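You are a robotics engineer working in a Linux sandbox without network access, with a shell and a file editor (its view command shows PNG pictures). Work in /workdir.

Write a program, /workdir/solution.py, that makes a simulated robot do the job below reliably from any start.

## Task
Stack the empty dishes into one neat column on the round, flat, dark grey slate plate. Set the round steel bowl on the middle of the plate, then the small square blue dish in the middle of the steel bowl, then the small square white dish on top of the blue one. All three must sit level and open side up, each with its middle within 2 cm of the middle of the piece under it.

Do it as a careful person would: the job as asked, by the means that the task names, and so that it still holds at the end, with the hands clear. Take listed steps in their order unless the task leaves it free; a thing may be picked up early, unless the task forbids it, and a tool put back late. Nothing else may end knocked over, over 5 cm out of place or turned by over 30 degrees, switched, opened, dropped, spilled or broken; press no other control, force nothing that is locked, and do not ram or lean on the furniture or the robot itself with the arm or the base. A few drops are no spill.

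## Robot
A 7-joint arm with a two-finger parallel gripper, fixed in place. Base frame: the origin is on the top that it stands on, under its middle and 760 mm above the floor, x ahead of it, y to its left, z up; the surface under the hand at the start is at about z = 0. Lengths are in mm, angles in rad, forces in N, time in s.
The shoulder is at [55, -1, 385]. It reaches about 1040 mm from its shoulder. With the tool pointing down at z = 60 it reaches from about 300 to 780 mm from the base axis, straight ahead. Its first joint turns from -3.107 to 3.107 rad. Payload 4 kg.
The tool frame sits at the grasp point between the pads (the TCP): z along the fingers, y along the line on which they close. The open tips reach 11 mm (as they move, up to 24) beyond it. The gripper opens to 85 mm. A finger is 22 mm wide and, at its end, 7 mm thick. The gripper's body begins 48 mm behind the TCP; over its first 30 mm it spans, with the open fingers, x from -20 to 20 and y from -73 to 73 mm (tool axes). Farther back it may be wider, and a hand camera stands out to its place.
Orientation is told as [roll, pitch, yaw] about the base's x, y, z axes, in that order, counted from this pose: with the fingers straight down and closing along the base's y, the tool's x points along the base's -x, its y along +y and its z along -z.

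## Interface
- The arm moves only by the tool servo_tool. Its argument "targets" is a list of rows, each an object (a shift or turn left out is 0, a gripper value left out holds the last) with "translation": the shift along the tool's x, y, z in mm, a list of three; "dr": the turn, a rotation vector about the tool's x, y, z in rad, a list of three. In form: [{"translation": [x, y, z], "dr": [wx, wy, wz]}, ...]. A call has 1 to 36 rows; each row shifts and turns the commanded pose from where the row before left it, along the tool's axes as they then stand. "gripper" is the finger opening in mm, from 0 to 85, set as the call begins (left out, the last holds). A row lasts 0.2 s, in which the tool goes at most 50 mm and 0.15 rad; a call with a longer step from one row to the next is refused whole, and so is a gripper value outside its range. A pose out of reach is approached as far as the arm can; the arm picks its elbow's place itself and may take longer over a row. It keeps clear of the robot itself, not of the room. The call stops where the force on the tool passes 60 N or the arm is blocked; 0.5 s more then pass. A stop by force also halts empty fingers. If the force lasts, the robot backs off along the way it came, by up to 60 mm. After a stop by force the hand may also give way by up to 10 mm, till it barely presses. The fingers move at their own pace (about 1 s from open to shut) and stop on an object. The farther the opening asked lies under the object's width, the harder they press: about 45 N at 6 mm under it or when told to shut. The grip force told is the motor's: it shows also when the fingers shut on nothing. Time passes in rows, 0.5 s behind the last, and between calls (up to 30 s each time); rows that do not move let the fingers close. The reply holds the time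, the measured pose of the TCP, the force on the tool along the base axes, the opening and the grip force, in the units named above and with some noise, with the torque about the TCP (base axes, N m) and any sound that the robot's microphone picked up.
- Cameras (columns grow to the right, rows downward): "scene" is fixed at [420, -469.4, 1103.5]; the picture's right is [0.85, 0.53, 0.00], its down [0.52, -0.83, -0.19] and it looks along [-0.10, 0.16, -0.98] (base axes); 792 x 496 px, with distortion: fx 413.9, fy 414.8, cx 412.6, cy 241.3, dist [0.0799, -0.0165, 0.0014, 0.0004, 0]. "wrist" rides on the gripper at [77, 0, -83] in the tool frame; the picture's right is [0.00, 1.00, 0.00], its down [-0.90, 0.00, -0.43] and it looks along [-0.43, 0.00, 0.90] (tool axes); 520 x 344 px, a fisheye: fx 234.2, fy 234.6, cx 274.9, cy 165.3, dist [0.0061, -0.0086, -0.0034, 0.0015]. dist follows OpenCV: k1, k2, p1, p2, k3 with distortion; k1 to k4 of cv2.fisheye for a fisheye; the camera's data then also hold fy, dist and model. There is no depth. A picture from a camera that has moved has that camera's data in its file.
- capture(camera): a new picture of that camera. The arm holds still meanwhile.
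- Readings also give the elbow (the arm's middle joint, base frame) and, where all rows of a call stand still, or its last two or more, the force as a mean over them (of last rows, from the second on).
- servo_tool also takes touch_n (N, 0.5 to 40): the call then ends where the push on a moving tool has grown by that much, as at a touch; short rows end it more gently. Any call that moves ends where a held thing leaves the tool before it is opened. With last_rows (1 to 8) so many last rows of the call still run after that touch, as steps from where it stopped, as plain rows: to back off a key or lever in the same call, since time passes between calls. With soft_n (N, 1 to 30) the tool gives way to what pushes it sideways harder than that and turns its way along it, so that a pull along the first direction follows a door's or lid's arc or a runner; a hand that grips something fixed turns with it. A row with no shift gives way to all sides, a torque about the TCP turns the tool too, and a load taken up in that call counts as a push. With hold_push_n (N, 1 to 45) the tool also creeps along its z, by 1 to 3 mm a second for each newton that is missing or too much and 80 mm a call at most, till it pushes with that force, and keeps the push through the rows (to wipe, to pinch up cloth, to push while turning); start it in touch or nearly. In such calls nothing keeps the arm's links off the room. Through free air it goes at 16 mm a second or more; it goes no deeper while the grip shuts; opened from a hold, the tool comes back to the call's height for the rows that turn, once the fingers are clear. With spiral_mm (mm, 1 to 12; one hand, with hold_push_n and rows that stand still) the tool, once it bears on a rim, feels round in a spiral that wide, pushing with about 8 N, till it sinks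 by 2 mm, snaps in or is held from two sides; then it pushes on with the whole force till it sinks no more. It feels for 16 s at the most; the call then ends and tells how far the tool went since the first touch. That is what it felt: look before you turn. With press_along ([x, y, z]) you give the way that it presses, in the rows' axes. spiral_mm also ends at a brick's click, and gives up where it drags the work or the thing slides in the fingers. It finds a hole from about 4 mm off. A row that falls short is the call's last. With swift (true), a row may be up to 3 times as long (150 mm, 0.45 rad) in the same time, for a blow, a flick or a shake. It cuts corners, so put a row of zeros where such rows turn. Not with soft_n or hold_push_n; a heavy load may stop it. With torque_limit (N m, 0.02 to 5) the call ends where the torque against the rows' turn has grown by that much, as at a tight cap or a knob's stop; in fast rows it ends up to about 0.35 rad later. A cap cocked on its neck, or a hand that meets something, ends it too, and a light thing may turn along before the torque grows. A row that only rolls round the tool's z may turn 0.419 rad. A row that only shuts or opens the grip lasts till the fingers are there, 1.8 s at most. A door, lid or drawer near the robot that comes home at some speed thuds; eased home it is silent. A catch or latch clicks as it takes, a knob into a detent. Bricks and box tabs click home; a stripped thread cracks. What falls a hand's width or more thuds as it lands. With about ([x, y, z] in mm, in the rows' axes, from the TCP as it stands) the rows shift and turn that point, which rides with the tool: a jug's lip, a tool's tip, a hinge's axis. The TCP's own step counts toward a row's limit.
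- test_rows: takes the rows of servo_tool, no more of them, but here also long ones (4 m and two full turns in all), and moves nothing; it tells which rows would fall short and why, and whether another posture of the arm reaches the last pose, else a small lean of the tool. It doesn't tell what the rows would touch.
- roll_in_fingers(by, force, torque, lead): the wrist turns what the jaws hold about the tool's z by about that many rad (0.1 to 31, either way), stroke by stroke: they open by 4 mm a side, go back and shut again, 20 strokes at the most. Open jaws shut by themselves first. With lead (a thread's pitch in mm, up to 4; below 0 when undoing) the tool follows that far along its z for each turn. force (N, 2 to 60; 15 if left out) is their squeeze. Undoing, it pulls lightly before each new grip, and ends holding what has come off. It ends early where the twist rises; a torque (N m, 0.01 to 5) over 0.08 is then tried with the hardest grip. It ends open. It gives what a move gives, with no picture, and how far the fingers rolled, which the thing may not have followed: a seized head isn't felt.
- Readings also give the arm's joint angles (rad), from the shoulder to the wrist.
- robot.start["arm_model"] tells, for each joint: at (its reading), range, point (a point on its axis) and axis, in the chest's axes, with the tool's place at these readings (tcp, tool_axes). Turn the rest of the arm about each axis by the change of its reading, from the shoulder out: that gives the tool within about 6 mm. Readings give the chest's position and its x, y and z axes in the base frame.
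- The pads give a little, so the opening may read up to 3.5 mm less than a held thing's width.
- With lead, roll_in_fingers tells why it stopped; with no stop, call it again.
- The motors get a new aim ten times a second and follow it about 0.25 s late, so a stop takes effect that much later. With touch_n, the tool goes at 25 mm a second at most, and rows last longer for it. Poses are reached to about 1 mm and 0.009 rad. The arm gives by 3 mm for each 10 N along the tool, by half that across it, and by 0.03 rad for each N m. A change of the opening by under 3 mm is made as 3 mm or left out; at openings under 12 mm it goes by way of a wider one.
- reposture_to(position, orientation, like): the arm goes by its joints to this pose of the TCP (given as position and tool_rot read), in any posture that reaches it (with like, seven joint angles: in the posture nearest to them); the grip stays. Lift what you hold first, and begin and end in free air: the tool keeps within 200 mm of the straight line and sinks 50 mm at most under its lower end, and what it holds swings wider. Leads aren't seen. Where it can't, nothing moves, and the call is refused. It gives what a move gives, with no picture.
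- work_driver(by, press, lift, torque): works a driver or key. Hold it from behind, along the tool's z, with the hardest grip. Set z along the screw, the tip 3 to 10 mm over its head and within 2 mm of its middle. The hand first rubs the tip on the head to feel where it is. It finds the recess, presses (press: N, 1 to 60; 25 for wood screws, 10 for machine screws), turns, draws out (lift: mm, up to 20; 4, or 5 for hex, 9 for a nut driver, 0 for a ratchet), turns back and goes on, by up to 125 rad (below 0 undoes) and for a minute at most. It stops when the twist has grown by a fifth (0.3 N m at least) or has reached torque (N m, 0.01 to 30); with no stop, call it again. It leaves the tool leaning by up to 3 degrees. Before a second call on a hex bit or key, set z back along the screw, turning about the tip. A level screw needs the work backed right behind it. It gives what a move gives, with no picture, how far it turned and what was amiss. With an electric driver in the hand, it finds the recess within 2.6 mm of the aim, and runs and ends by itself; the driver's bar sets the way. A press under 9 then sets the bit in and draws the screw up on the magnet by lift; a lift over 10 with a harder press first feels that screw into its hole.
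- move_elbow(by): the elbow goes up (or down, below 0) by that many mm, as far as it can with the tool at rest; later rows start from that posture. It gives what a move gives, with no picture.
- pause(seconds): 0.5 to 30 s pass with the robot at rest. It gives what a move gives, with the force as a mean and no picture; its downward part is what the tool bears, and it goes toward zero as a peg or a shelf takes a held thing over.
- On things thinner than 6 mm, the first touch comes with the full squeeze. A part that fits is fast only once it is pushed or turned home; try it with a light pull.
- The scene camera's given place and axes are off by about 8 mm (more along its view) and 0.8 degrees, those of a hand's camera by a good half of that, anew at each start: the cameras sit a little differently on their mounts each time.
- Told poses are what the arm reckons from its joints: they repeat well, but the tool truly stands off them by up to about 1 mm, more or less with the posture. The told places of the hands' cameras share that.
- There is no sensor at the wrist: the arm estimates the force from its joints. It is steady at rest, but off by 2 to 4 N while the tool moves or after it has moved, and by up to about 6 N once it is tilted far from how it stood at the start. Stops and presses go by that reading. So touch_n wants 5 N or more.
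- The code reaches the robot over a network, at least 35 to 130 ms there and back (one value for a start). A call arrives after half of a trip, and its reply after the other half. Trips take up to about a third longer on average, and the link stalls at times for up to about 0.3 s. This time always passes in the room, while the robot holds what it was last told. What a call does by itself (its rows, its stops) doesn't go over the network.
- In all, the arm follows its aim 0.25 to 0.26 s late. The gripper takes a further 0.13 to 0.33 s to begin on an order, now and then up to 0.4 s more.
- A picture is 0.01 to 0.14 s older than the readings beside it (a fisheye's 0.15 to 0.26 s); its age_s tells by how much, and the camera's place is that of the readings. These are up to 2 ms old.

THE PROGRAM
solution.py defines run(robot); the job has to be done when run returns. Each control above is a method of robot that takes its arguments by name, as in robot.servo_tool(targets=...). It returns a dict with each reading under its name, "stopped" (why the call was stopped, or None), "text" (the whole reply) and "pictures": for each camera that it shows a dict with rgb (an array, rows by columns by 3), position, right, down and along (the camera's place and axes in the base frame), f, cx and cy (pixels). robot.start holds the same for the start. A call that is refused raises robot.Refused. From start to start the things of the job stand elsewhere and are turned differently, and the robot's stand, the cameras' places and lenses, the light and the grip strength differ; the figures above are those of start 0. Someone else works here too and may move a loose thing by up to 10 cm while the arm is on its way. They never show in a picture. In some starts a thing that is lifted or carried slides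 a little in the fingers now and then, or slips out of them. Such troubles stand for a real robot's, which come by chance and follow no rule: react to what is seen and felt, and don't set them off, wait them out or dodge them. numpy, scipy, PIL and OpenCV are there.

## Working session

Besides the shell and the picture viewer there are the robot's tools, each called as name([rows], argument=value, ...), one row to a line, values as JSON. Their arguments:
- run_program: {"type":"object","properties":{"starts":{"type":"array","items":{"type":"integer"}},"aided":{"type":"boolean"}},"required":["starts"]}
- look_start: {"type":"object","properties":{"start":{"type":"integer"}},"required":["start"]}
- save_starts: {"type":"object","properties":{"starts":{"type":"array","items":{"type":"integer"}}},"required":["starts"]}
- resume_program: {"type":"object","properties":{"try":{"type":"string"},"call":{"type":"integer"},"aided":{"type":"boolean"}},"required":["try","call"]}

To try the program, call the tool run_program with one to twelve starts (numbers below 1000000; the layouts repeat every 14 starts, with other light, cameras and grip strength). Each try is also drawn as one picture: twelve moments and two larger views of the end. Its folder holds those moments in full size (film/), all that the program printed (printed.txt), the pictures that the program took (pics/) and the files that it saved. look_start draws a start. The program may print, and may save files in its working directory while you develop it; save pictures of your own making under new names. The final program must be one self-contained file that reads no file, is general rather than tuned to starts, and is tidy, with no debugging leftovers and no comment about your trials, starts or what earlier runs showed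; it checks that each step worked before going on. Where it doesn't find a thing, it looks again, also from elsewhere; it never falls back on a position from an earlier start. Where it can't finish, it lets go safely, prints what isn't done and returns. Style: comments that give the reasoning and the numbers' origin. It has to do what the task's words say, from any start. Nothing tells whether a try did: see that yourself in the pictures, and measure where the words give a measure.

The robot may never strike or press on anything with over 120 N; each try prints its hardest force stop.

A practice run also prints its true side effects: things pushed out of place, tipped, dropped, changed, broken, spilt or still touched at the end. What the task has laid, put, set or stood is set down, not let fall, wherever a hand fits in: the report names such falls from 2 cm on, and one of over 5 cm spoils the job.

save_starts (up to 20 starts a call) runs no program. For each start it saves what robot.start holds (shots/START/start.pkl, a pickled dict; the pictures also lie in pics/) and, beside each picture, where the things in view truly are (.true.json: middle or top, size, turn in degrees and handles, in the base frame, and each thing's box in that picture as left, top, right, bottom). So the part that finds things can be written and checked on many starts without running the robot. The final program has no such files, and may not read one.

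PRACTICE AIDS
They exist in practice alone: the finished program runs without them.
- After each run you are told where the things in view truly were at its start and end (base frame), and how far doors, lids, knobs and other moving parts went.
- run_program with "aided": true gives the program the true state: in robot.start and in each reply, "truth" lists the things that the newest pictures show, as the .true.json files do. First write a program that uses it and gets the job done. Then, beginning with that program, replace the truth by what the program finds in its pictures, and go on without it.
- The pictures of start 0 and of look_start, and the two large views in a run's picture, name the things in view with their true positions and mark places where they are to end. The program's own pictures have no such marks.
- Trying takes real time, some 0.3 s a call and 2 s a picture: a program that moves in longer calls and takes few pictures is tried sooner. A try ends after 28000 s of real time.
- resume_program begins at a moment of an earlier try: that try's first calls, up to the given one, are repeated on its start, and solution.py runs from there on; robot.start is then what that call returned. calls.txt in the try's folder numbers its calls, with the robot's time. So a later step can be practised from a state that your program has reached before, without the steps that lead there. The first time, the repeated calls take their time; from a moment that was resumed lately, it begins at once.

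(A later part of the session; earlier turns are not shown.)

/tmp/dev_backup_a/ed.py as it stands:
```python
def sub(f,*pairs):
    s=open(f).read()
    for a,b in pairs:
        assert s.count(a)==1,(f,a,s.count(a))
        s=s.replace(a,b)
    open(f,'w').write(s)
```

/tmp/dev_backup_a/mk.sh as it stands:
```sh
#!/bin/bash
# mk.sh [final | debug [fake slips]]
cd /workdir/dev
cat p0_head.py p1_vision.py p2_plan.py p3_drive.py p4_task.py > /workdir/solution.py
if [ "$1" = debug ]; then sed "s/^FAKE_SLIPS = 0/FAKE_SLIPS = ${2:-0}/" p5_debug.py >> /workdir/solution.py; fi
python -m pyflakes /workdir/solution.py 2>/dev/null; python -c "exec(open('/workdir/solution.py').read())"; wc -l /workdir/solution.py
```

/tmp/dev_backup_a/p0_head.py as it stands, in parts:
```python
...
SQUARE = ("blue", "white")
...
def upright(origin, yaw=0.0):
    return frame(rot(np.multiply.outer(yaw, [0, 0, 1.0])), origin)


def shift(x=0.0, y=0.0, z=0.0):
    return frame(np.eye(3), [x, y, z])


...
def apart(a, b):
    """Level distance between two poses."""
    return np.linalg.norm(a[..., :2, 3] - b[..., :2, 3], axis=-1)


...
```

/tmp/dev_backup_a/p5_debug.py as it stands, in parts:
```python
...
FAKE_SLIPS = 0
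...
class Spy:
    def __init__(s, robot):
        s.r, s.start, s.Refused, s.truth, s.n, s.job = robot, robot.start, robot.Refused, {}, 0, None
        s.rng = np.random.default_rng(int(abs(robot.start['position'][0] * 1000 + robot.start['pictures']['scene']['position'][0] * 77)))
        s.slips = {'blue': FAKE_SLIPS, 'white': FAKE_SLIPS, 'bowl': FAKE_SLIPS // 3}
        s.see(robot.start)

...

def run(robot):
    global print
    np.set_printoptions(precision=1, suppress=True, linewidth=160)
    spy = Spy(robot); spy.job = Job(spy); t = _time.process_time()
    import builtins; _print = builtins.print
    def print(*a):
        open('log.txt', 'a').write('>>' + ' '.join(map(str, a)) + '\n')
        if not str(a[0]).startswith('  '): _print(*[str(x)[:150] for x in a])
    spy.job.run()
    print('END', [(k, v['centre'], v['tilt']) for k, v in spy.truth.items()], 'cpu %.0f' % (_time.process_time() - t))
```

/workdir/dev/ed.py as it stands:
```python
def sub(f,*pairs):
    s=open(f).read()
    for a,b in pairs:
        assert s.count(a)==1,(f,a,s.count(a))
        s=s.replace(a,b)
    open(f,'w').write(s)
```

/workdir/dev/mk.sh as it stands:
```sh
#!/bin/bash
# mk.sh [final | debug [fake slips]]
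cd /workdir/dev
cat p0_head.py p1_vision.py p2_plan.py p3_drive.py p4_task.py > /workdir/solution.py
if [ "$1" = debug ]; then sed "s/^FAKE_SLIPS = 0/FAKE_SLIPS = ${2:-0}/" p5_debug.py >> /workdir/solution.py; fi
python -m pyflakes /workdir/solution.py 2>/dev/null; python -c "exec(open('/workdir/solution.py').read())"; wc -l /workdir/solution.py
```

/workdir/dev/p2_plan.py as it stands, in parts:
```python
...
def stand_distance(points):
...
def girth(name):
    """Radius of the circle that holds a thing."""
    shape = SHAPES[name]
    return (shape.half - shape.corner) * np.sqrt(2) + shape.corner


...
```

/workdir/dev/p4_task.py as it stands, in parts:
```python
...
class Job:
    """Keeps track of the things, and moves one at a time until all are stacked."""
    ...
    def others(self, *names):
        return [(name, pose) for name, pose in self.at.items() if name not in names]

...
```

run_program(starts=[300,301,302,303,304,305,306,307], aided=true)

```text
start 300: the program ran to its end; ended at 194 s after 107 calls; force stops 0; side effects: none; picture: runs/021_start300/film.png
truly, at the start (base frame, mm): steel parts dish middle [934.0, -10.0, 21.0], turned -28.0 degrees; slate candle plate middle [595.0, 46.0, 3.0], turned 11.0 degrees; nozzle dish middle [370.0, -81.0, 7.0], turned 140.0 degrees; parts dish top [934.0, -10.0, 14.0], turned -28.0 degrees; pin dish middle [367.0, 69.0, 7.0], turned -39.0 degrees
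truly, at the end (base frame, mm): steel parts dish middle [595.0, 47.0, 27.0], turned 0.0 degrees; slate candle plate middle [595.0, 46.0, 3.0], turned 11.0 degrees; nozzle dish middle [595.0, 48.0, 27.0], turned 155.0 degrees; parts dish top [595.0, 47.0, 20.0], turned 0.0 degrees; pin dish middle [593.0, 48.0, 41.0], turned -115.0 degrees; kraft notebook middle [646.0, -253.0, 4.0], turned 97.0 degrees; gift voucher middle [778.0, -292.0, 1.0], its own corners [[782.0, -258.0, 2.0], [744.0, -275.0, 1.0], [767.0, -322.0, 1.0], [819.0, -313.0, 1.0]], 100% lying open; gift voucher middle [783.0, -289.0, 0.0], its own corners [[786.0, -255.0, 1.0], [747.0, -275.0, 1.0], [772.0, -320.0, 0.0], [828.0, -308.0, 1.0]], 100% lying open
truly, parts that move: spark wheel turns from 0 (shut) to 360 (open) degrees: 0 at the start, 0 to 0 on the way, 0 at the end; ring box lid turns from 0 (shut) to 100 (open) degrees: -0 at the start, -0 to -0 on the way, -0 at the end; dial turns from 0 (shut) to 355 (open) degrees: 0 at the start, 0 to 0 on the way, 0 at the end; kitchen scale tare button slides from 0 (shut) to 2 (open) mm: -0 at the start, -0 to -0 on the way, -0 at the end; ultrasonic bath timer knob turns from 0 (shut) to 270 (open) degrees: 0 at the start, 0 to 0 on the way, 0 at the end
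Trouble: stopped in row 5: the held thing left the tool; the commanded pose is now the measured one
Done: bowl, blue dish and white dish are stacked on the plate.
END [('bowl', [595.0, 47.0, 27.0], 0), ('plate', [595.0, 46.0, 3.0], 0), ('blue', [595.0, 48.0, 27.0], 0), ('white', [593.0, 48.0, 41.0], 0)] cpu 72

start 301: the program ran to its end; ended at 146 s after 80 calls; force stops 0; side effects: none; picture: runs/021_start301/film.png
truly, at the start (base frame, mm): steel parts dish middle [733.0, 14.0, 21.0], turned -114.0 degrees; slate candle plate middle [413.0, 18.0, 3.0], turned -165.0 degrees; nozzle dish middle [203.0, 27.0, 7.0], turned 156.0 degrees; parts dish top [733.0, 14.0, 14.0], turned -114.0 degrees; pin dish middle [-183.0, -6.0, 7.0], turned -37.0 degrees; torch tail cap middle [635.0, -317.0, 112.0], turned 90.0 degrees; gift voucher middle [478.0, -291.0, 1.0], its own corners [[482.0, -258.0, 2.0], [444.0, -274.0, 1.0], [467.0, -321.0, 1.0], [519.0, -312.0, 1.0]], 100% lying open; gift voucher middle [483.0, -289.0, 0.0], its own corners [[486.0, -255.0, 1.0], [447.0, -274.0, 1.0], [472.0, -320.0, 0.0], [528.0, -308.0, 1.0]], 100% lying open; pocket torch middle [635.0, -317.0, 52.0], turned 90.0 degrees; parking ticket middle [509.0, -348.0, 1.0], its own corners [[536.0, -328.0, 2.0], [481.0, -327.0, 1.0], [483.0, -368.0, 1.0], [535.0, -371.0, 2.0]], 100% lying open; till receipt middle [529.0, -350.0, 1.0], its own corners [[556.0, -321.0, 3.0], [497.0, -325.0, 0.0], [505.0, -384.0, 0.0], [557.0, -369.0, 2.0]], 100% lying open; kraft notebook middle [346.0, -253.0, 4.0], turned 97.0 degrees; till receipt middle [561.0, -336.0, 0.0], its own corners [[563.0, -283.0, 0.0], [521.0, -325.0, 0.0], [558.0, -384.0, 0.0], [604.0, -351.0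, 1.0]], 100% lying open; jar of beads middle [500.0, -417.0, 25.0], turned 180.0 degrees; ring box lid middle [587.0, -379.0, 16.0], turned to -0.0 degrees (shut 0.0, open 100.0); velvet ring box middle [587.0, -379.0, 6.0], turned 100.0 degrees
truly, at the end (base frame, mm): steel parts dish middle [414.0, 17.0, 27.0], turned -162.0 degrees; slate candle plate middle [413.0, 18.0, 3.0], turned -165.0 degrees; nozzle dish middle [413.0, 17.0, 27.0], turned 141.0 degrees; parts dish top [414.0, 17.0, 20.0], turned -162.0 degrees; pin dish middle [414.0, 15.0, 41.0], turned 142.0 degrees; kraft notebook middle [346.0, -253.0, 4.0], turned 97.0 degrees; gift voucher middle [483.0, -289.0, 0.0], its own corners [[486.0, -255.0, 1.0], [447.0, -274.0, 1.0], [472.0, -320.0, 0.0], [528.0, -308.0, 1.0]], 100% lying open; gift voucher middle [478.0, -291.0, 1.0], its own corners [[482.0, -258.0, 2.0], [444.0, -274.0, 1.0], [467.0, -321.0, 1.0], [519.0, -312.0, 1.0]], 100% lying open; torch tail cap middle [635.0, -317.0, 112.0], turned 90.0 degrees; parking ticket middle [509.0, -348.0, 1.0], its own corners [[536.0, -328.0, 2.0], [481.0, -327.0, 1.0], [483.0, -368.0, 1.0], [535.0, -371.0, 2.0]], 100% lying open; spark wheel middle [368.0, -365.0, 7.0], turned to 0.0 degrees (shut 0.0, open 360.0); pocket torch middle [635.0, -317.0, 52.0], turned 90.0 degrees; till receipt middle [561.0, -336.0, 0.0], its own corners [[563.0, -283.0, 0.0], [521.0, -325.0, 0.0], [558.0, -384.0, 0.0], [604.0, -351.0, 1.0]], 100% lying open; till receipt middle [529.0, -350.0, 1.0], its own corners [[556.0, -321.0, 3.0], [497.0, -325.0, 0.0], [505.0, -384.0, 0.0], [557.0, -369.0, 2.0]], 100% lying open; pocket lighter middle [330.0, -367.0, 7.0], turned -84.0 degrees
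truly, parts that move: ring box lid turns from 0 (shut) to 100 (open) degrees: -0 at the start, -0 to -0 on the way, -0 at the end; spark wheel turns from 0 (shut) to 360 (open) degrees: 0 at the start, 0 to 0 on the way, 0 at the end; torch button slides from 0 (shut) to 2 (open) mm: -0 at the start, -0 to -0 on the way, -0 at the end; dial turns from 0 (shut) to 355 (open) degrees: 0 at the start, 0 to 0 on the way, 0 at the end; kitchen scale tare button slides from 0 (shut) to 2 (open) mm: -0 at the start, -0 to -0 on the way, -0 at the end; desk fan speed dial turns from 0 (shut) to 120 (open) degrees: 0 at the start, 0 to 0 on the way, 0 at the end; ultrasonic bath power button slides from 0 (shut) to 2 (open) mm: -0 at the start, -0 to -0 on the way, -0 at the end; ultrasonic bath timer knob turns from 0 (shut) to 270 (open) degrees: 0 at the start, 0 to 0 on the way, 0 at the end
Done: bowl, blue dish and white dish are stacked on the plate.
END [('bowl', [414.0, 17.0, 27.0], 0), ('plate', [413.0, 18.0, 3.0], 0), ('blue', [413.0, 17.0, 27.0], 0), ('white', [414.0, 15.0, 41.0], 0)] cpu 40

start 302: the program ran to its end; ended at 140 s after 82 calls; force stops 0; side effects: none; picture: runs/021_start302/film.png
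truly, at the start (base frame, mm): steel parts dish middle [644.0, -588.0, 21.0], turned 64.0 degrees; slate candle plate middle [432.0, -407.0, 3.0], turned -11.0 degrees; nozzle dish middle [135.0, -309.0, 7.0], turned 130.0 degrees; parts dish top [644.0, -588.0, 14.0], turned 64.0 degrees; pin dish middle [238.0, -185.0, 7.0], turned 22.0 degrees; bath lid middle [-168.0, -606.0, 196.0], turned 135.0 degrees; dial middle [7.0, -559.0, 48.0], turned to 0.0 degrees (shut 0.0, open 355.0); kitchen timer middle [7.0, -559.0, 17.0], turned 135.0 degrees; ultrasonic bath timer knob middle [-123.0, -514.0, 32.0], turned to 0.0 degrees (shut 0.0, open 270.0); ultrasonic bath middle [-168.0, -606.0, 90.0], turned 135.0 degrees; kitchen scale middle [-42.0, -368.0, 9.0], turned 135.0 degrees; pocket lighter middle [110.0, -633.0, 7.0], turned -147.0 degrees; push pin middle [30.0, -650.0, 4.0], turned 135.0 degrees; ultrasonic bath power button middle [-171.0, -475.0, 26.0], slid to -0.0 (shut 0.0, open 2.0); push pin middle [1.0, -678.0, 4.0], turned 135.0 degrees; push pin middle [55.0, -680.0, 4.0], turned 135.0 degrees
truly, at the end (base frame, mm): steel parts dish middle [434.0, -407.0, 27.0], turned 51.0 degrees; slate candle plate middle [432.0, -407.0, 3.0], turned -11.0 degrees; nozzle dish middle [436.0, -408.0, 27.0], turned 175.0 degrees; parts dish top [434.0, -407.0, 20.0], turned 51.0 degrees; pin dish middle [434.0, -407.0, 41.0], turned -4.0 degrees; kraft notebook middle [278.0, -636.0, 4.0], turned 52.0 degrees; gift voucher middle [344.0, -756.0, 1.0], its own corners [[371.0, -735.0, 2.0], [332.0, -720.0, 1.0], [315.0, -769.0, 1.0], [358.0, -800.0, 1.0]], 100% lying open; gift voucher middle [349.0, -758.0, 0.0], its own corners [[375.0, -736.0, 1.0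], [335.0, -722.0, 1.0], [320.0, -772.0, 0.0], [368.0, -803.0, 1.0]], 100% lying open; pocket lighter middle [186.0, -704.0, 7.0], turned -129.0 degrees; pocket lighter middle [110.0, -633.0, 7.0], turned -147.0 degrees
truly, parts that move: dial turns from 0 (shut) to 355 (open) degrees: 0 at the start, 0 to 0 on the way, 0 at the end; ultrasonic bath timer knob turns from 0 (shut) to 270 (open) degrees: 0 at the start, 0 to 0 on the way, 0 at the end; ultrasonic bath power button slides from 0 (shut) to 2 (open) mm: -0 at the start, -0 to -0 on the way, -0 at the end; spark wheel turns from 0 (shut) to 360 (open) degrees: 0 at the start, 0 to 0 on the way, 0 at the end; torch button slides from 0 (shut) to 2 (open) mm: -0 at the start, -0 to -0 on the way, -0 at the end; kitchen scale tare button slides from 0 (shut) to 2 (open) mm: -0 at the start, -0 to -0 on the way, -0 at the end
Done: bowl, blue dish and white dish are stacked on the plate.
END [('bowl', [434.0, -407.0, 27.0], 0), ('plate', [432.0, -407.0, 3.0], 0), ('blue', [436.0, -408.0, 27.0], 0), ('white', [434.0, -407.0, 41.0], 0)] cpu 47

start 303: the program ran to its end; ended at 150 s after 86 calls; force stops 0; side effects: none; picture: runs/021_start303/film.png
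truly, at the start (base frame, mm): steel parts dish middle [664.0, -613.0, 21.0], turned 147.0 degrees; slate candle plate middle [430.0, -399.0, 3.0], turned 17.0 degrees; nozzle dish middle [206.0, -260.0, 7.0], turned 166.0 degrees; parts dish top [664.0, -613.0, 14.0], turned 147.0 degrees; pin dish middle [280.0, -133.0, 7.0], turned -158.0 degrees
truly, at the end (base frame, mm): steel parts dish middle [429.0, -400.0, 27.0], turned 176.0 degrees; nozzle dish middle [427.0, -397.0, 27.0], turned 180.0 degrees; parts dish top [429.0, -400.0, 20.0], turned 176.0 degrees; pin dish middle [427.0, -396.0, 41.0], turned 179.0 degrees; kraft notebook middle [278.0, -636.0, 4.0], turned 52.0 degrees; gift voucher middle [344.0, -756.0, 1.0], its own corners [[371.0, -735.0, 2.0], [332.0, -720.0, 1.0], [315.0, -769.0, 1.0], [358.0, -800.0, 1.0]], 100% lying open; gift voucher middle [349.0, -758.0, 0.0], its own corners [[375.0, -736.0, 1.0], [335.0, -722.0, 1.0], [320.0, -772.0, 0.0], [368.0, -803.0, 1.0]], 100% lying open; pocket lighter middle [186.0, -704.0, 7.0], turned -129.0 degrees; pocket lighter middle [110.0, -633.0, 7.0], turned -147.0 degrees
truly, parts that move: torch button slides from 0 (shut) to 2 (open) mm: -0 at the start, -0 to -0 on the way, -0 at the end; ring box lid turns from 0 (shut) to 100 (open) degrees: -0 at the start, -0 to -0 on the way, -0 at the end; dial turns from 0 (shut) to 355 (open) degrees: 0 at the start, 0 to 0 on the way, 0 at the end; kitchen scale tare button slides from 0 (shut) to 2 (open) mm: -0 at the start, -0 to -0 on the way, -0 at the end; ultrasonic bath timer knob turns from 0 (shut) to 270 (open) degrees: 0 at the start, 0 to 0 on the way, 0 at the end
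Done: bowl, blue dish and white dish are stacked on the plate.
END [('bowl', [429.0, -400.0, 27.0], 0), ('plate', [430.0, -399.0, 3.0], 0), ('blue', [427.0, -397.0, 27.0], 0), ('white', [427.0, -396.0, 41.0], 0)] cpu 54

start 304: the program ran to its end; ended at 164 s after 95 calls; force stops 0; side effects: none; picture: runs/021_start304/film.png
truly, at the start (base frame, mm): steel parts dish middle [671.0, 647.0, 21.0], turned 171.0 degrees; slate candle plate middle [317.0, 390.0, 3.0], turned 50.0 degrees; nozzle dish middle [284.0, 73.0, 7.0], turned 63.0 degrees; parts dish top [671.0, 647.0, 14.0], turned 171.0 degrees; pin dish middle [359.0, 242.0, 7.0], turned -42.0 degrees
truly, at the end (base frame, mm): steel parts dish middle [317.0, 391.0, 27.0], turned 137.0 degrees; slate candle plate middle [317.0, 390.0, 3.0], turned 50.0 degrees; nozzle dish middle [315.0, 393.0, 27.0], turned 94.0 degrees; parts dish top [317.0, 391.0, 20.0], turned 137.0 degrees; pin dish middle [314.0, 393.0, 41.0], turned -86.0 degrees; kraft notebook middle [671.0, 243.0, 4.0], turned 142.0 degrees
truly, parts that move: ring box lid turns from 0 (shut) to 100 (open) degrees: -0 at the start, -0 to -0 on the way, -0 at the end; torch button slides from 0 (shut) to 2 (open) mm: -0 at the start, -0 to -0 on the way, -0 at the end; kitchen scale tare button slides from 0 (shut) to 2 (open) mm: -0 at the start, -0 to -0 on the way, -0 at the end; dial turns from 0 (shut) to 355 (open) degrees: 0 at the start, 0 to 0 on the way, 0 at the end; ultrasonic bath timer knob turns from 0 (shut) to 270 (open) degrees: 0 at the start, 0 to 0 on the way, 0 at the end; top desk drawer unit drawer slides from 0 (shut) to 455 (open) mm: 0 at the start, 0 to 0 on the way, 0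 at the end; ultrasonic bath power button slides from 0 (shut) to 2 (open) mm: -0 at the start, -0 to -0 on the way, -0 at the end
Done: bowl, blue dish and white dish are stacked on the plate.
END [('bowl', [317.0, 391.0, 27.0], 0), ('plate', [317.0, 390.0, 3.0], 0), ('blue', [315.0, 393.0, 27.0], 0), ('white', [314.0, 393.0, 41.0], 0)] cpu 61

start 305: the program ran to its end; ended at 146 s after 80 calls; force stops 0; side effects: none; picture: runs/021_start305/film.png
truly, at the start (base frame, mm): steel parts dish middle [742.0, 690.0, 21.0], turned 87.0 degrees; slate candle plate middle [576.0, 525.0, 3.0], turned -79.0 degrees; nozzle dish middle [378.0, 386.0, 7.0], turned 160.0 degrees; parts dish top [742.0, 690.0, 14.0], turned 87.0 degrees; pin dish middle [211.0, 342.0, 7.0], turned 44.0 degrees; dial middle [559.0, 7.0, 48.0], turned to 0.0 degrees (shut 0.0, open 355.0); pocket lighter middle [633.0, 110.0, 7.0], turned -57.0 degrees; kitchen timer middle [559.0, 7.0, 17.0], turned -135.0 degrees; push pin middle [650.0, 30.0, 4.0], turned -135.0 degrees; pocket lighter middle [704.0, 186.0, 7.0], turned -39.0 degrees; bath lid middle [606.0, -167.0, 196.0], turned -135.0 degrees; kraft notebook middle [636.0, 278.0, 4.0], turned 142.0 degrees; ultrasonic bath timer knob middle [514.0, -123.0, 32.0], turned to 0.0 degrees (shut 0.0, open 270.0); can cap middle [803.0, 188.0, 18.0], turned -135.0 degrees; ultrasonic bath middle [606.0, -167.0, 90.0], turned -135.0 degrees; kitchen scale middle [368.0, -42.0, 9.0], turned -135.0 degrees
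truly, at the end (base frame, mm): steel parts dish middle [575.0, 527.0, 27.0], turned 107.0 degrees; slate candle plate middle [576.0, 526.0, 3.0], turned -79.0 degrees; nozzle dish middle [576.0, 527.0, 27.0], turned 130.0 degrees; parts dish top [575.0, 527.0, 20.0], turned 107.0 degrees; pin dish middle [578.0, 526.0, 41.0], turned 39.0 degrees; kraft notebook middle [636.0, 278.0, 4.0], turned 142.0 degrees; gift voucher middle [758.0, 349.0, 0.0], its own corners [[736.0, 376.0, 1.0], [722.0, 335.0, 1.0], [772.0, 320.0, 0.0], [803.0, 368.0, 1.0]], 100% lying open; gift voucher middle [756.0, 344.0, 1.0], its own corners [[735.0, 371.0, 2.0], [720.0, 333.0, 1.0], [769.0, 315.0, 1.0], [800.0, 358.0, 1.0]], 100% lying open; torch tail cap middle [885.0, 437.0, 112.0], turned 135.0 degrees; parking ticket middle [818.0, 326.0, 1.0], its own corners [[823.0, 359.0, 2.0], [783.0, 322.0, 1.0], [814.0, 294.0, 1.0], [852.0, 328.0, 2.0]], 100% lying open; pocket torch middle [885.0, 437.0, 52.0], turned 135.0 degrees; till receipt middle [847.0, 372.0, 0.0], its own corners [[810.0, 411.0, 0.0], [811.0, 351.0, 0.0], [878.0, 335.0, 0.0], [887.0, 391.0, 1.0]], 100% lying open; till receipt middle [833.0, 339.0, 1.0], its own corners [[833.0, 379.0, 3.0], [793.0, 334.0, 0.0], [840.0, 298.0, 0.0], [867.0, 345.0, 2.0]], 100% lying open; spark wheel middle [730.0, 215.0, 7.0], turned to 0.0 degrees (shut 0.0, open 360.0); pocket lighter middle [704.0, 186.0, 7.0], turned -39.0 degrees; ring box lid middle [896.0, 359.0, 16.0], turned to -0.0 degrees (shut 0.0, open 100.0)
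truly, parts that move: dial turns from 0 (shut) to 355 (open) degrees: 0 at the start, 0 to 0 on the way, 0 at the end; ultrasonic bath timer knob turns from 0 (shut) to 270 (open) degrees: 0 at the start, 0 to 0 on the way, 0 at the end; ring box lid turns from 0 (shut) to 100 (open) degrees: -0 at the start, -0 to -0 on the way, -0 at the end; spark wheel turns from 0 (shut) to 360 (open) degrees: 0 at the start, 0 to 0 on the way, 0 at the end; torch button slides from 0 (shut) to 2 (open) mm: -0 at the start, -0 to -0 on the way, -0 at the end; gas lever slides from 0 (shut) to 3 (open) mm: -0 at the start, -0 to -0 on the way, -0 at the end; kitchen scale tare button slides from 0 (shut) to 2 (open) mm: -0 at the start, -0 to -0 on the way, -0 at the end
Done: bowl, blue dish and white dish are stacked on the plate.
END [('bowl', [575.0, 527.0, 27.0], 0), ('plate', [576.0, 526.0, 3.0], 0), ('blue', [576.0, 527.0, 27.0], 0), ('white', [578.0, 526.0, 41.0], 0)] cpu 46

start 306: the program ran to its end; ended at 162 s after 86 calls; force stops 0; side effects: none; picture: runs/021_start306/film.png
truly, at the start (base frame, mm): steel parts dish middle [650.0, 615.0, 21.0], turned 111.0 degrees; slate candle plate middle [465.0, 433.0, 3.0], turned 93.0 degrees; nozzle dish middle [346.0, 286.0, 7.0], turned 29.0 degrees; parts dish top [650.0, 615.0, 14.0], turned 111.0 degrees; pin dish middle [285.0, 86.0, 7.0], turned 156.0 degrees; kraft notebook middle [671.0, 243.0, 4.0], turned 142.0 degrees; pocket lighter middle [668.0, 75.0, 7.0], turned -57.0 degrees; dial middle [594.0, -28.0, 48.0], turned to 0.0 degrees (shut 0.0, open 355.0); pocket lighter middle [740.0, 151.0, 7.0], turned -39.0 degrees; kitchen timer middle [594.0, -28.0, 17.0], turned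 -135.0 degrees; gift voucher middle [792.0, 309.0, 1.0], its own corners [[770.0, 335.0, 2.0], [756.0, 297.0, 1.0], [805.0, 280.0, 1.0], [835.0, 323.0, 1.0]], 100% lying open; gift voucher middle [794.0, 314.0, 0.0], its own corners [[771.0, 340.0, 1.0], [758.0, 299.0, 1.0], [807.0, 285.0, 0.0], [838.0, 332.0, 1.0]], 100% lying open; can cap middle [838.0, 152.0, 18.0], turned -135.0 degrees; kitchen scale middle [403.0, -78.0, 9.0], turned -135.0 degrees; kitchen scale tare button middle [303.0, -56.0, 19.0], slid to -0.0 (shut 0.0, open 2.0); parking ticket middle [854.0, 290.0, 1.0], its own corners [[859.0, 324.0, 2.0], [819.0, 286.0, 1.0], [849.0, 259.0, 1.0], [888.0, 293.0, 2.0]], 100% lying open
truly, at the end (base frame, mm): steel parts dish middle [465.0, 433.0, 27.0], turned 129.0 degrees; slate candle plate middle [465.0, 433.0, 3.0], turned 93.0 degrees; parts dish top [465.0, 433.0, 20.0], turned 129.0 degrees; pin dish middle [465.0, 434.0, 41.0], turned 133.0 degrees; kraft notebook middle [671.0, 243.0, 4.0], turned 142.0 degrees; gift voucher middle [792.0, 309.0, 1.0], its own corners [[770.0, 335.0, 2.0], [756.0, 297.0, 1.0], [805.0, 280.0, 1.0], [835.0, 323.0, 1.0]], 100% lying open; gift voucher middle [794.0, 314.0, 0.0], its own corners [[771.0, 340.0, 1.0], [758.0, 299.0, 1.0], [807.0, 285.0, 0.0], [838.0, 332.0, 1.0]], 100% lying open; pocket lighter middle [740.0, 151.0, 7.0], turned -39.0 degrees
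truly, parts that move: dial turns from 0 (shut) to 355 (open) degrees: 0 at the start, 0 to 0 on the way, 0 at the end; kitchen scale tare button slides from 0 (shut) to 2 (open) mm: -0 at the start, -0 to -0 on the way, -0 at the end; spark wheel turns from 0 (shut) to 360 (open) degrees: 0 at the start, 0 to 0 on the way, 0 at the end; ring box lid turns from 0 (shut) to 100 (open) degrees: -0 at the start, -0 to -0 on the way, -0 at the end; ultrasonic bath timer knob turns from 0 (shut) to 270 (open) degrees: 0 at the start, 0 to 0 on the way, 0 at the end; ultrasonic bath power button slides from 0 (shut) to 2 (open) mm: -0 at the start, -0 to -0 on the way, -0 at the end
Done: bowl, blue dish and white dish are stacked on the plate.
END [('bowl', [465.0, 433.0, 27.0], 0), ('plate', [465.0, 433.0, 3.0], 0), ('blue', [465.0, 433.0, 27.0], 0), ('white', [465.0, 434.0, 41.0], 0)] cpu 54

start 307: the program ran to its end; ended at 169 s after 91 calls; force stops 0; side effects: none; picture: runs/021_start307/film.png
truly, at the start (base frame, mm): steel parts dish middle [258.0, -29.0, 21.0], turned 138.0 degrees; slate candle plate middle [488.0, -34.0, 3.0], turned -70.0 degrees; nozzle dish middle [698.0, 104.0, 7.0], turned -12.0 degrees; parts dish top [258.0, -29.0, 14.0], turned 138.0 degrees; pin dish middle [867.0, 6.0, 7.0], turned 59.0 degrees; pocket lighter middle [475.0, 370.0, 7.0], turned 78.0 degrees; dial middle [600.0, 390.0, 48.0], turned to 0.0 degrees (shut 0.0, open 355.0); kraft notebook middle [354.0, 253.0, 4.0], turned -83.0 degrees; pocket lighter middle [370.0, 367.0, 7.0], turned 96.0 degrees; kitchen timer middle [600.0, 390.0, 17.0], turned 0.0 degrees; can cap middle [300.0, 435.0, 18.0], turned 0.0 degrees; bath lid middle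 [690.0, 547.0, 196.0], turned 0.0 degrees; gift voucher middle [222.0, 291.0, 1.0], its own corners [[218.0, 258.0, 2.0], [256.0, 274.0, 1.0], [233.0, 321.0, 1.0], [181.0, 312.0, 1.0]], 100% lying open; gift voucher middle [217.0, 289.0, 0.0], its own corners [[214.0, 255.0, 1.0], [253.0, 274.0, 1.0], [228.0, 320.0, 0.0], [172.0, 308.0, 1.0]], 100% lying open; jar of beads middle [200.0, 417.0, 25.0], turned 0.0 degrees; parking ticket middle [191.0, 348.0, 1.0], its own corners [[164.0, 328.0, 2.0], [219.0, 327.0, 1.0], [217.0, 368.0, 1.0], [165.0, 371.0, 2.0]], 100% lying open
truly, at the end (base frame, mm): steel parts dish middle [487.0, -35.0, 27.0], turned 135.0 degrees; slate candle plate middle [488.0, -34.0, 3.0], turned -70.0 degrees; nozzle dish middle [486.0, -37.0, 27.0], turned -27.0 degrees; parts dish top [487.0, -35.0, 20.0], turned 135.0 degrees; pin dish middle [487.0, -36.0, 41.0], turned 154.0 degrees; kraft notebook middle [354.0, 253.0, 4.0], turned -83.0 degrees; pocket lighter middle [475.0, 370.0, 7.0], turned 78.0 degrees
truly, parts that move: dial turns from 0 (shut) to 355 (open) degrees: 0 at the start, 0 to 0 on the way, 0 at the end; kitchen scale tare button slides from 0 (shut) to 2 (open) mm: -0 at the start, -0 to -0 on the way, -0 at the end; torch button slides from 0 (shut) to 2 (open) mm: -0 at the start, -0 to -0 on the way, -0 at the end; ultrasonic bath timer knob turns from 0 (shut) to 270 (open) degrees: 0 at the start, 0 to 0 on the way, 0 at the end; ultrasonic bath power button slides from 0 (shut) to 2 (open) mm: -0 at the start, -0 to -0 on the way, -0 at the end
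Done: bowl, blue dish and white dish are stacked on the plate.
END [('bowl', [487.0, -35.0, 27.0], 0), ('plate', [488.0, -34.0, 3.0], 0), ('blue', [486.0, -37.0, 27.0], 0), ('white', [487.0, -36.0, 41.0], 0)] cpu 63
```

```bash
cd /workdir/dev; python - <<'EOF'
from ed import sub
sub('p5_debug.py',
("'bowl': FAKE_SLIPS // 3}","'bowl': FAKE_SLIPS}"),
("def run(robot):\n    global print",'''_oldpick = Job.pick
_moved = set()


def _nudge(job, name):
    if FAKE_SLIPS and name not in _moved:
        _moved.add(name)
        for _ in range(50):
            a, d = job.robot.rng.uniform(0, 6.3), job.robot.rng.uniform(50, 100)
            P = shift(d * np.cos(a), d * np.sin(a)) @ job.at[name] @ upright([0, 0, 0], job.robot.rng.uniform(-.5, .5) * (name in SQUARE))
            if all(apart(P, p) > girth(name) + girth(k) for k, p in job.others(name, job.held)) and stand_distance(P[:3, 3] + [0, 0, 60]) > girth(name) and np.hypot(*P[:2, 3]) < 950:
                job.at[name] = P; print(f'  FAKE MOVE {name} {d:.0f}'); break


def _pick(job, name, goal):
    _nudge(job, name)
    _oldpick(job, name, goal)
    if name == 'bowl': _nudge(job, 'plate')


Job.pick = _pick


def run(robot):
    _moved.clear()
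    global print'''))
EOF
./mk.sh debug 2
```

```text
1432 /workdir/solution.py
```

run_program(starts=[311,312,321], aided=true)

```text
start 311: the program ran to its end; ended at 426 s after 220 calls; force stops 0; side effects: none; picture: runs/022_start311/film.png
truly, at the start (base frame, mm): steel parts dish middle [123.0, -175.0, 21.0], turned -130.0 degrees; slate candle plate middle [256.0, -372.0, 3.0], turned -33.0 degrees; nozzle dish middle [601.0, -512.0, 7.0], turned -83.0 degrees; parts dish top [123.0, -175.0, 14.0], turned -130.0 degrees; pin dish middle [434.0, -597.0, 7.0], turned -94.0 degrees
truly, at the end (base frame, mm): steel parts dish middle [256.0, -373.0, 27.0], turned -106.0 degrees; slate candle plate middle [256.0, -372.0, 3.0], turned -33.0 degrees; nozzle dish middle [256.0, -373.0, 27.0], turned -116.0 degrees; parts dish top [256.0, -373.0, 20.0], turned -106.0 degrees; pin dish middle [256.0, -373.0, 41.0], turned -116.0 degrees; kraft notebook middle [429.0, -71.0, 4.0], turned -128.0 degrees
truly, parts that move: dial turns from 0 (shut) to 355 (open) degrees: 0 at the start, 0 to 0 on the way, 0 at the end; ring box lid turns from 0 (shut) to 100 (open) degrees: -0 at the start, -0 to -0 on the way, -0 at the end; kitchen scale tare button slides from 0 (shut) to 2 (open) mm: -0 at the start, -0 to -0 on the way, -0 at the end; ultrasonic bath timer knob turns from 0 (shut) to 270 (open) degrees: 0 at the start, 0 to 0 on the way, 0 at the end; ultrasonic bath power button slides from 0 (shut) to 2 (open) mm: -0 at the start, -0 to -0 on the way, -0 at the end; desk fan speed dial turns from 0 (shut) to 120 (open) degrees: 0 at the start, 0 to 0 on the way, 0 at the end
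Trouble: fake: the held thing left the tool
Trouble: fake: the held thing left the tool
Trouble: fake: the held thing left the tool
Trouble: fake: the held thing left the tool
Trouble: fake: the held thing left the tool
Trouble: fake: the held thing left the tool
Done: bowl, blue dish and white dish are stacked on the plate.
END [('bowl', [256.0, -373.0, 27.0], 0), ('plate', [256.0, -372.0, 3.0], 0), ('blue', [256.0, -373.0, 27.0], 0), ('white', [256.0, -373.0, 41.0], 0)] cpu 181

start 312: the program ran to its end; ended at 450 s after 222 calls; force stops 0; side effects: none; picture: runs/022_start312/film.png
truly, at the start (base frame, mm): steel parts dish middle [-233.0, 108.0, 21.0], turned 56.0 degrees; slate candle plate middle [296.0, -78.0, 3.0], turned 79.0 degrees; nozzle dish middle [465.0, 89.0, 7.0], turned 82.0 degrees; parts dish top [-233.0, 108.0, 14.0], turned 56.0 degrees; pin dish middle [582.0, 60.0, 7.0], turned 92.0 degrees; kitchen scale tare button middle [525.0, 204.0, 19.0], slid to -0.0 (shut 0.0, open 2.0)
truly, at the end (base frame, mm): steel parts dish middle [297.0, -78.0, 27.0], turned 148.0 degrees; slate candle plate middle [296.0, -78.0, 3.0], turned 79.0 degrees; nozzle dish middle [296.0, -77.0, 27.0], turned 61.0 degrees; parts dish top [297.0, -78.0, 20.0], turned 148.0 degrees; pin dish middle [297.0, -76.0, 41.0], turned 63.0 degrees; kitchen scale tare button middle [525.0, 204.0, 19.0], slid to -0.0 (shut 0.0, open 2.0); kitchen scale middle [470.0, 290.0, 9.0], turned 0.0 degrees
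truly, parts that move: kitchen scale tare button slides from 0 (shut) to 2 (open) mm: -0 at the start, -0 to -0 on the way, -0 at the end; spark wheel turns from 0 (shut) to 360 (open) degrees: 0 at the start, 0 to 0 on the way, 0 at the end; ring box lid turns from 0 (shut) to 100 (open) degrees: -0 at the start, -0 to -0 on the way, -0 at the end; torch button slides from 0 (shut) to 2 (open) mm: -0 at the start, -0 to -0 on the way, -0 at the end; dial turns from 0 (shut) to 355 (open) degrees: 0 at the start, 0 to 0 on the way, 0 at the end; ultrasonic bath power button slides from 0 (shut) to 2 (open) mm: -0 at the start, -0 to -0 on the way, -0 at the end; ultrasonic bath timer knob turns from 0 (shut) to 270 (open) degrees: 0 at the start, 0 to 0 on the way, 0 at the end; desk fan speed dial turns from 0 (shut) to 120 (open) degrees: 0 at the start, 0 to 0 on the way, 0 at the end
Trouble: fake: the held thing left the tool
Trouble: fake: the held thing left the tool
Trouble: fake: the held thing left the tool
Trouble: fake: the held thing left the tool
Trouble: fake: the held thing left the tool
Trouble: fake: the held thing left the tool
Done: bowl, blue dish and white dish are stacked on the plate.
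END [('bowl', [297.0, -78.0, 27.0], 0), ('plate', [296.0, -78.0, 3.0], 0), ('blue', [296.0, -77.0, 27.0], 0), ('white', [297.0, -76.0, 41.0], 0)] cpu 192

start 321: the program ran to its end; ended at 474 s after 238 calls; force stops 0; side effects: none; picture: runs/022_start321/film.png
truly, at the start (base frame, mm): steel parts dish middle [258.0, -29.0, 21.0], turned 138.0 degrees; slate candle plate middle [488.0, -34.0, 3.0], turned -70.0 degrees; nozzle dish middle [698.0, 104.0, 7.0], turned -12.0 degrees; parts dish top [258.0, -29.0, 14.0], turned 138.0 degrees; pin dish middle [867.0, 6.0, 7.0], turned 59.0 degrees; kraft notebook middle [354.0, 253.0, 4.0], turned -83.0 degrees; dial middle [600.0, 390.0, 48.0], turned to 0.0 degrees (shut 0.0, open 355.0); kitchen scale tare button middle [825.0, 204.0, 19.0], slid to -0.0 (shut 0.0, open 2.0); pocket lighter middle [475.0, 370.0, 7.0], turned 78.0 degrees; kitchen scale middle [770.0, 290.0, 9.0], turned 0.0 degrees; kitchen timer middle [600.0, 390.0, 17.0], turned 0.0 degrees; pocket lighter middle [370.0, 367.0, 7.0], turned 96.0 degrees
truly, at the end (base frame, mm): steel parts dish middle [487.0, -35.0, 27.0], turned 164.0 degrees; slate candle plate middle [488.0, -34.0, 3.0], turned -70.0 degrees; nozzle dish middle [487.0, -38.0, 27.0], turned -60.0 degrees; parts dish top [487.0, -35.0, 20.0], turned 164.0 degrees; pin dish middle [485.0, -35.0, 41.0], turned 119.0 degrees; kraft notebook middle [354.0, 253.0, 4.0], turned -83.0 degrees; pocket lighter middle [475.0, 370.0, 7.0], turned 78.0 degrees; kitchen scale tare button middle [825.0, 204.0, 19.0], slid to -0.0 (shut 0.0, open 2.0)
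truly, parts that move: dial turns from 0 (shut) to 355 (open) degrees: 0 at the start, 0 to 0 on the way, 0 at the end; kitchen scale tare button slides from 0 (shut) to 2 (open) mm: -0 at the start, -0 to -0 on the way, -0 at the end; ring box lid turns from 0 (shut) to 100 (open) degrees: -0 at the start, -0 to -0 on the way, -0 at the end; spark wheel turns from 0 (shut) to 360 (open) degrees: 0 at the start, 0 to 0 on the way, 0 at the end; ultrasonic bath timer knob turns from 0 (shut) to 270 (open) degrees: 0 at the start, 0 to 0 on the way, 0 at the end; ultrasonic bath power button slides from 0 (shut) to 2 (open) mm: -0 at the start, -0 to -0 on the way, -0 at the end
Trouble: fake: the held thing left the tool
Trouble: fake: the held thing left the tool
Trouble: fake: the held thing left the tool
Trouble: fake: the held thing left the tool
Trouble: the blue does not sit in the fingers as planned
Trouble: stopped in row 7: the held thing left the tool; the commanded pose is now the measured one
Trouble: fake: the held thing left the tool
Trouble: fake: the held thing left the tool
Done: bowl, blue dish and white dish are stacked on the plate.
END [('bowl', [487.0, -35.0, 27.0], 0), ('plate', [488.0, -34.0, 3.0], 0), ('blue', [487.0, -38.0, 27.0], 0), ('white', [485.0, -35.0, 41.0], 0)] cpu 185
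```

```bash
cd /workdir; for r in 311 312 321; do echo $r; grep ">>" runs/022_start$r/log.txt | grep -v "Trouble: fake\|END\|Done" | awk '!/True 2/ || /tilt [1-9]/' | cut -c3-120; done
```

```text
311
  searched room plate true [256.0, -372.0, 3.0] tilt 0 err [-1.2 16.6 -0. ] yaw 0 tilt 0
  #4 spot plate True 1 true [256.0, -372.0, 3.0] tilt 0 err [ -3.7 -14.4   0. ] yaw 0 tilt 0
  #5 spot plate True 1 true [256.0, -372.0, 3.0] tilt 0 err [ 9.9 -7.9  0. ] yaw 0 tilt 0
  #6 spot plate True 1 true [256.0, -372.0, 3.0] tilt 0 err [9.3 6.9 0. ] yaw 0 tilt 0
  FAKE MOVE bowl 95
  FAKE MOVE plate 64
  FAKE SLIP bowl at 104
  #13 spot bowl True 2 true [196.0, -350.0, 27.0] tilt 0 err [-0.5 -0.3  0.8] yaw 0 tilt 1
  #13 spot plate False 2 true [256.0, -372.0, 3.0] tilt 0 err [-28.2 -59.1   0. ] yaw 0 tilt 0
  #14 spot plate False 1 true [256.0, -372.0, 3.0] tilt 0 err [-28.2 -59.1   0. ] yaw 0 tilt 0
  FAKE SLIP bowl at 100
  #18 spot bowl True 2 true [189.0, -352.0, 27.0] tilt 0 err [-1.6 -1.  -0. ] yaw 0 tilt 1
  #18 spot plate False 2 true [256.0, -372.0, 3.0] tilt 0 err [-28.2 -59.1   0. ] yaw 0 tilt 0
  FAKE MOVE blue 55
  #27 spot white False 1 true [434.0, -597.0, 7.0] tilt 0 err [ 1.  -2.8  0. ] yaw -1 tilt 0
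  FAKE SLIP blue at 30
  #31 spot blue True 2 true [278.0, -392.0, 43.0] tilt 24 err [-0.3 -0.8 -1.9] yaw 0 tilt -0
  FAKE SLIP blue at 90
  #36 spot blue True 2 true [282.0, -395.0, 44.0] tilt 26 err [-0.5 -0.8 -3.1] yaw 0 tilt -2
  FAKE MOVE white 58
  FAKE SLIP white at 41
  #48 spot white True 2 true [276.0, -400.0, 49.0] tilt 14 err [-1.2 -1.2  1.1] yaw 0 tilt -1
  FAKE SLIP white at 39
  #53 spot white True 2 true [279.0, -402.0, 49.0] tilt 15 err [-0.7 -1.1  1.2] yaw 1 tilt -1
  #57 spot blue False 1 true [256.0, -372.0, 27.0] tilt 0 err [-1.2 -1.9  0. ] yaw 1 tilt 0
  #62 spot plate False 2 true [256.0, -372.0, 3.0] tilt 0 err [-1.5  0.   0. ] yaw 0 tilt 0
312
  #3 spot plate True 1 true [296.0, -78.0, 3.0] tilt 0 err [ 3.9 -1.3 -0. ] yaw 0 tilt 0
  FAKE MOVE bowl 65
  FAKE MOVE plate 78
  FAKE SLIP bowl at 68
  #12 spot bowl True 2 true [296.0, -84.0, 27.0] tilt 0 err [-0.6  1.6 -0.5] yaw 0 tilt 1
  #12 spot plate False 2 true [296.0, -78.0, 3.0] tilt 0 err [-52.4  58.   -0. ] yaw 0 tilt 0
  #13 spot plate False 1 true [296.0, -78.0, 3.0] tilt 0 err [-52.4  58.   -0. ] yaw 0 tilt 0
  FAKE SLIP bowl at 78
  #17 spot bowl True 2 true [296.0, -79.0, 27.0] tilt 0 err [ 0.4  1.6 -0.3] yaw 0 tilt 1
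  #17 spot plate False 2 true [296.0, -78.0, 3.0] tilt 0 err [-52.4  58.   -0. ] yaw 0 tilt 0
  #18 spot plate False 1 true [296.0, -78.0, 3.0] tilt 0 err [-52.4  58.   -0. ] yaw 0 tilt 0
  FAKE MOVE blue 83
  #25 spot white True 1 true [582.0, 60.0, 7.0] tilt 0 err [3.8 1.7 0. ] yaw 0 tilt 0
  #26 spot white True 1 true [582.0, 60.0, 7.0] tilt 0 err [3.5 2.3 0. ] yaw 1 tilt 0
  FAKE SLIP blue at 99
  FAKE SLIP blue at 65
  #35 spot blue True 2 true [352.0, -53.0, 55.0] tilt 0 err [-1.7  0.2 -5.3] yaw 0 tilt 3
  #36 spot blue True 1 true [352.0, -53.0, 55.0] tilt 0 err [-1.3  4.1 -4.7] yaw 1 tilt 2
  #37 spot blue True 1 true [352.0, -53.0, 55.0] tilt 0 err [-0.4  3.5 -2.7] yaw 2 tilt 3
  FAKE MOVE white 57
  FAKE SLIP white at 118
  #48 spot bowl False 1 true [297.0, -78.0, 27.0] tilt 0 err [-0.  -0.8 -0. ] yaw 0 tilt 0
  #48 spot blue False 1 true [296.0, -77.0, 27.0] tilt 0 err [1.7 0.1 0. ] yaw -0 tilt 0
  FAKE SLIP white at 60
  #52 spot white True 2 true [360.0, -66.0, 55.0] tilt 0 err [ 0.3  0.7 -2.2] yaw 1 tilt 5
  #60 spot plate False 2 true [296.0, -78.0, 3.0] tilt 0 err [0.6 0.8 0. ] yaw 0 tilt 0
321
  #1 spot plate True 1 true [488.0, -34.0, 3.0] tilt 0 err [-3.  11.3 -0. ] yaw -0 tilt 0
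  #2 spot plate True 1 true [488.0, -34.0, 3.0] tilt 0 err [ 8.5  6.6 -0. ] yaw -0 tilt 0
  #3 spot plate True 1 true [488.0, -34.0, 3.0] tilt 0 err [ 9.9 -5.4  0. ] yaw -0 tilt 0
  FAKE MOVE bowl 85
  FAKE MOVE plate 72
  FAKE SLIP bowl at 111
  FAKE SLIP bowl at 68
  #17 spot bowl True 2 true [441.0, 22.0, 27.0] tilt 0 err [ 0.  -0.7 -0.2] yaw 0 tilt 1
  #21 spot plate False 1 true [488.0, -34.0, 3.0] tilt 0 err [-0.1  0.2  0. ] yaw -0 tilt 0
  FAKE MOVE blue 61
  #26 spot white False 1 true [867.0, 6.0, 7.0] tilt 0 err [ -2.5 -16.3   0. ] yaw -0 tilt 0
  #27 spot blue True 1 true [698.0, 104.0, 7.0] tilt 0 err [ 1.6  0.4 -0.6] yaw 1 tilt 5
  FAKE SLIP blue at 85
  #30 spot blue True 2 true [602.0, 12.0, 10.0] tilt 4 err [-0.1  0.3 -3. ] yaw -2 tilt -4
  FAKE SLIP blue at 69
  #35 spot blue True 2 true [539.0, -14.0, 55.0] tilt 0 err [-1.1  1.4 -8.8] yaw -2 tilt 8
  #36 spot blue True 1 true [539.0, -14.0, 55.0] tilt 0 err [-0.4  0.8 -7.6] yaw -1 tilt 8
  #37 spot blue True 1 true [539.0, -14.0, 55.0] tilt 0 err [ 0.2  1.  -5.5] yaw -1 tilt 6
Trouble: the blue does not sit in the fingers as planned
Trouble: stopped in row 7: the held thing left the tool; the commanded pose is now the measured one
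  #40 spot blue True 2 true [547.0, -10.0, 55.0] tilt 0 err [ -4.2  -0.  -11.7] yaw -3 tilt 6
  #40 spot bowl False 2 true [488.0, -35.0, 27.0] tilt 0 err [-0.2  0.7 -0. ] yaw -0 tilt 0
  #41 spot blue True 1 true [547.0, -10.0, 55.0] tilt 0 err [-0.2  0.5 -8.9] yaw -1 tilt 4
  #42 spot blue True 1 true [547.0, -10.0, 55.0] tilt 0 err [ 0.1  0.1 -5.4] yaw -1 tilt 3
  #44 hold blue true [488.0, -37.0, 76.0] tilt 0 err [0.1 3.  3.5] yaw -0 tilt 1
  #45 hold blue true [487.0, -38.0, 40.0] tilt 1 err [1.2 2.5 3.5] yaw -0 tilt -0
  FAKE MOVE white 74
  FAKE SLIP white at 43
  #52 spot white True 2 true [518.0, -39.0, 48.0] tilt 14 err [0.7 0.3 1.1] yaw 0 tilt -1
  FAKE SLIP white at 82
  #57 spot white True 2 true [526.0, -37.0, 50.0] tilt 16 err [ 0.6  0.2 -0.3] yaw -0 tilt -1
  #65 spot plate False 2 true [488.0, -34.0, 3.0] tilt 0 err [ 0.7 -0.3 -0. ] yaw -0 tilt 0
```

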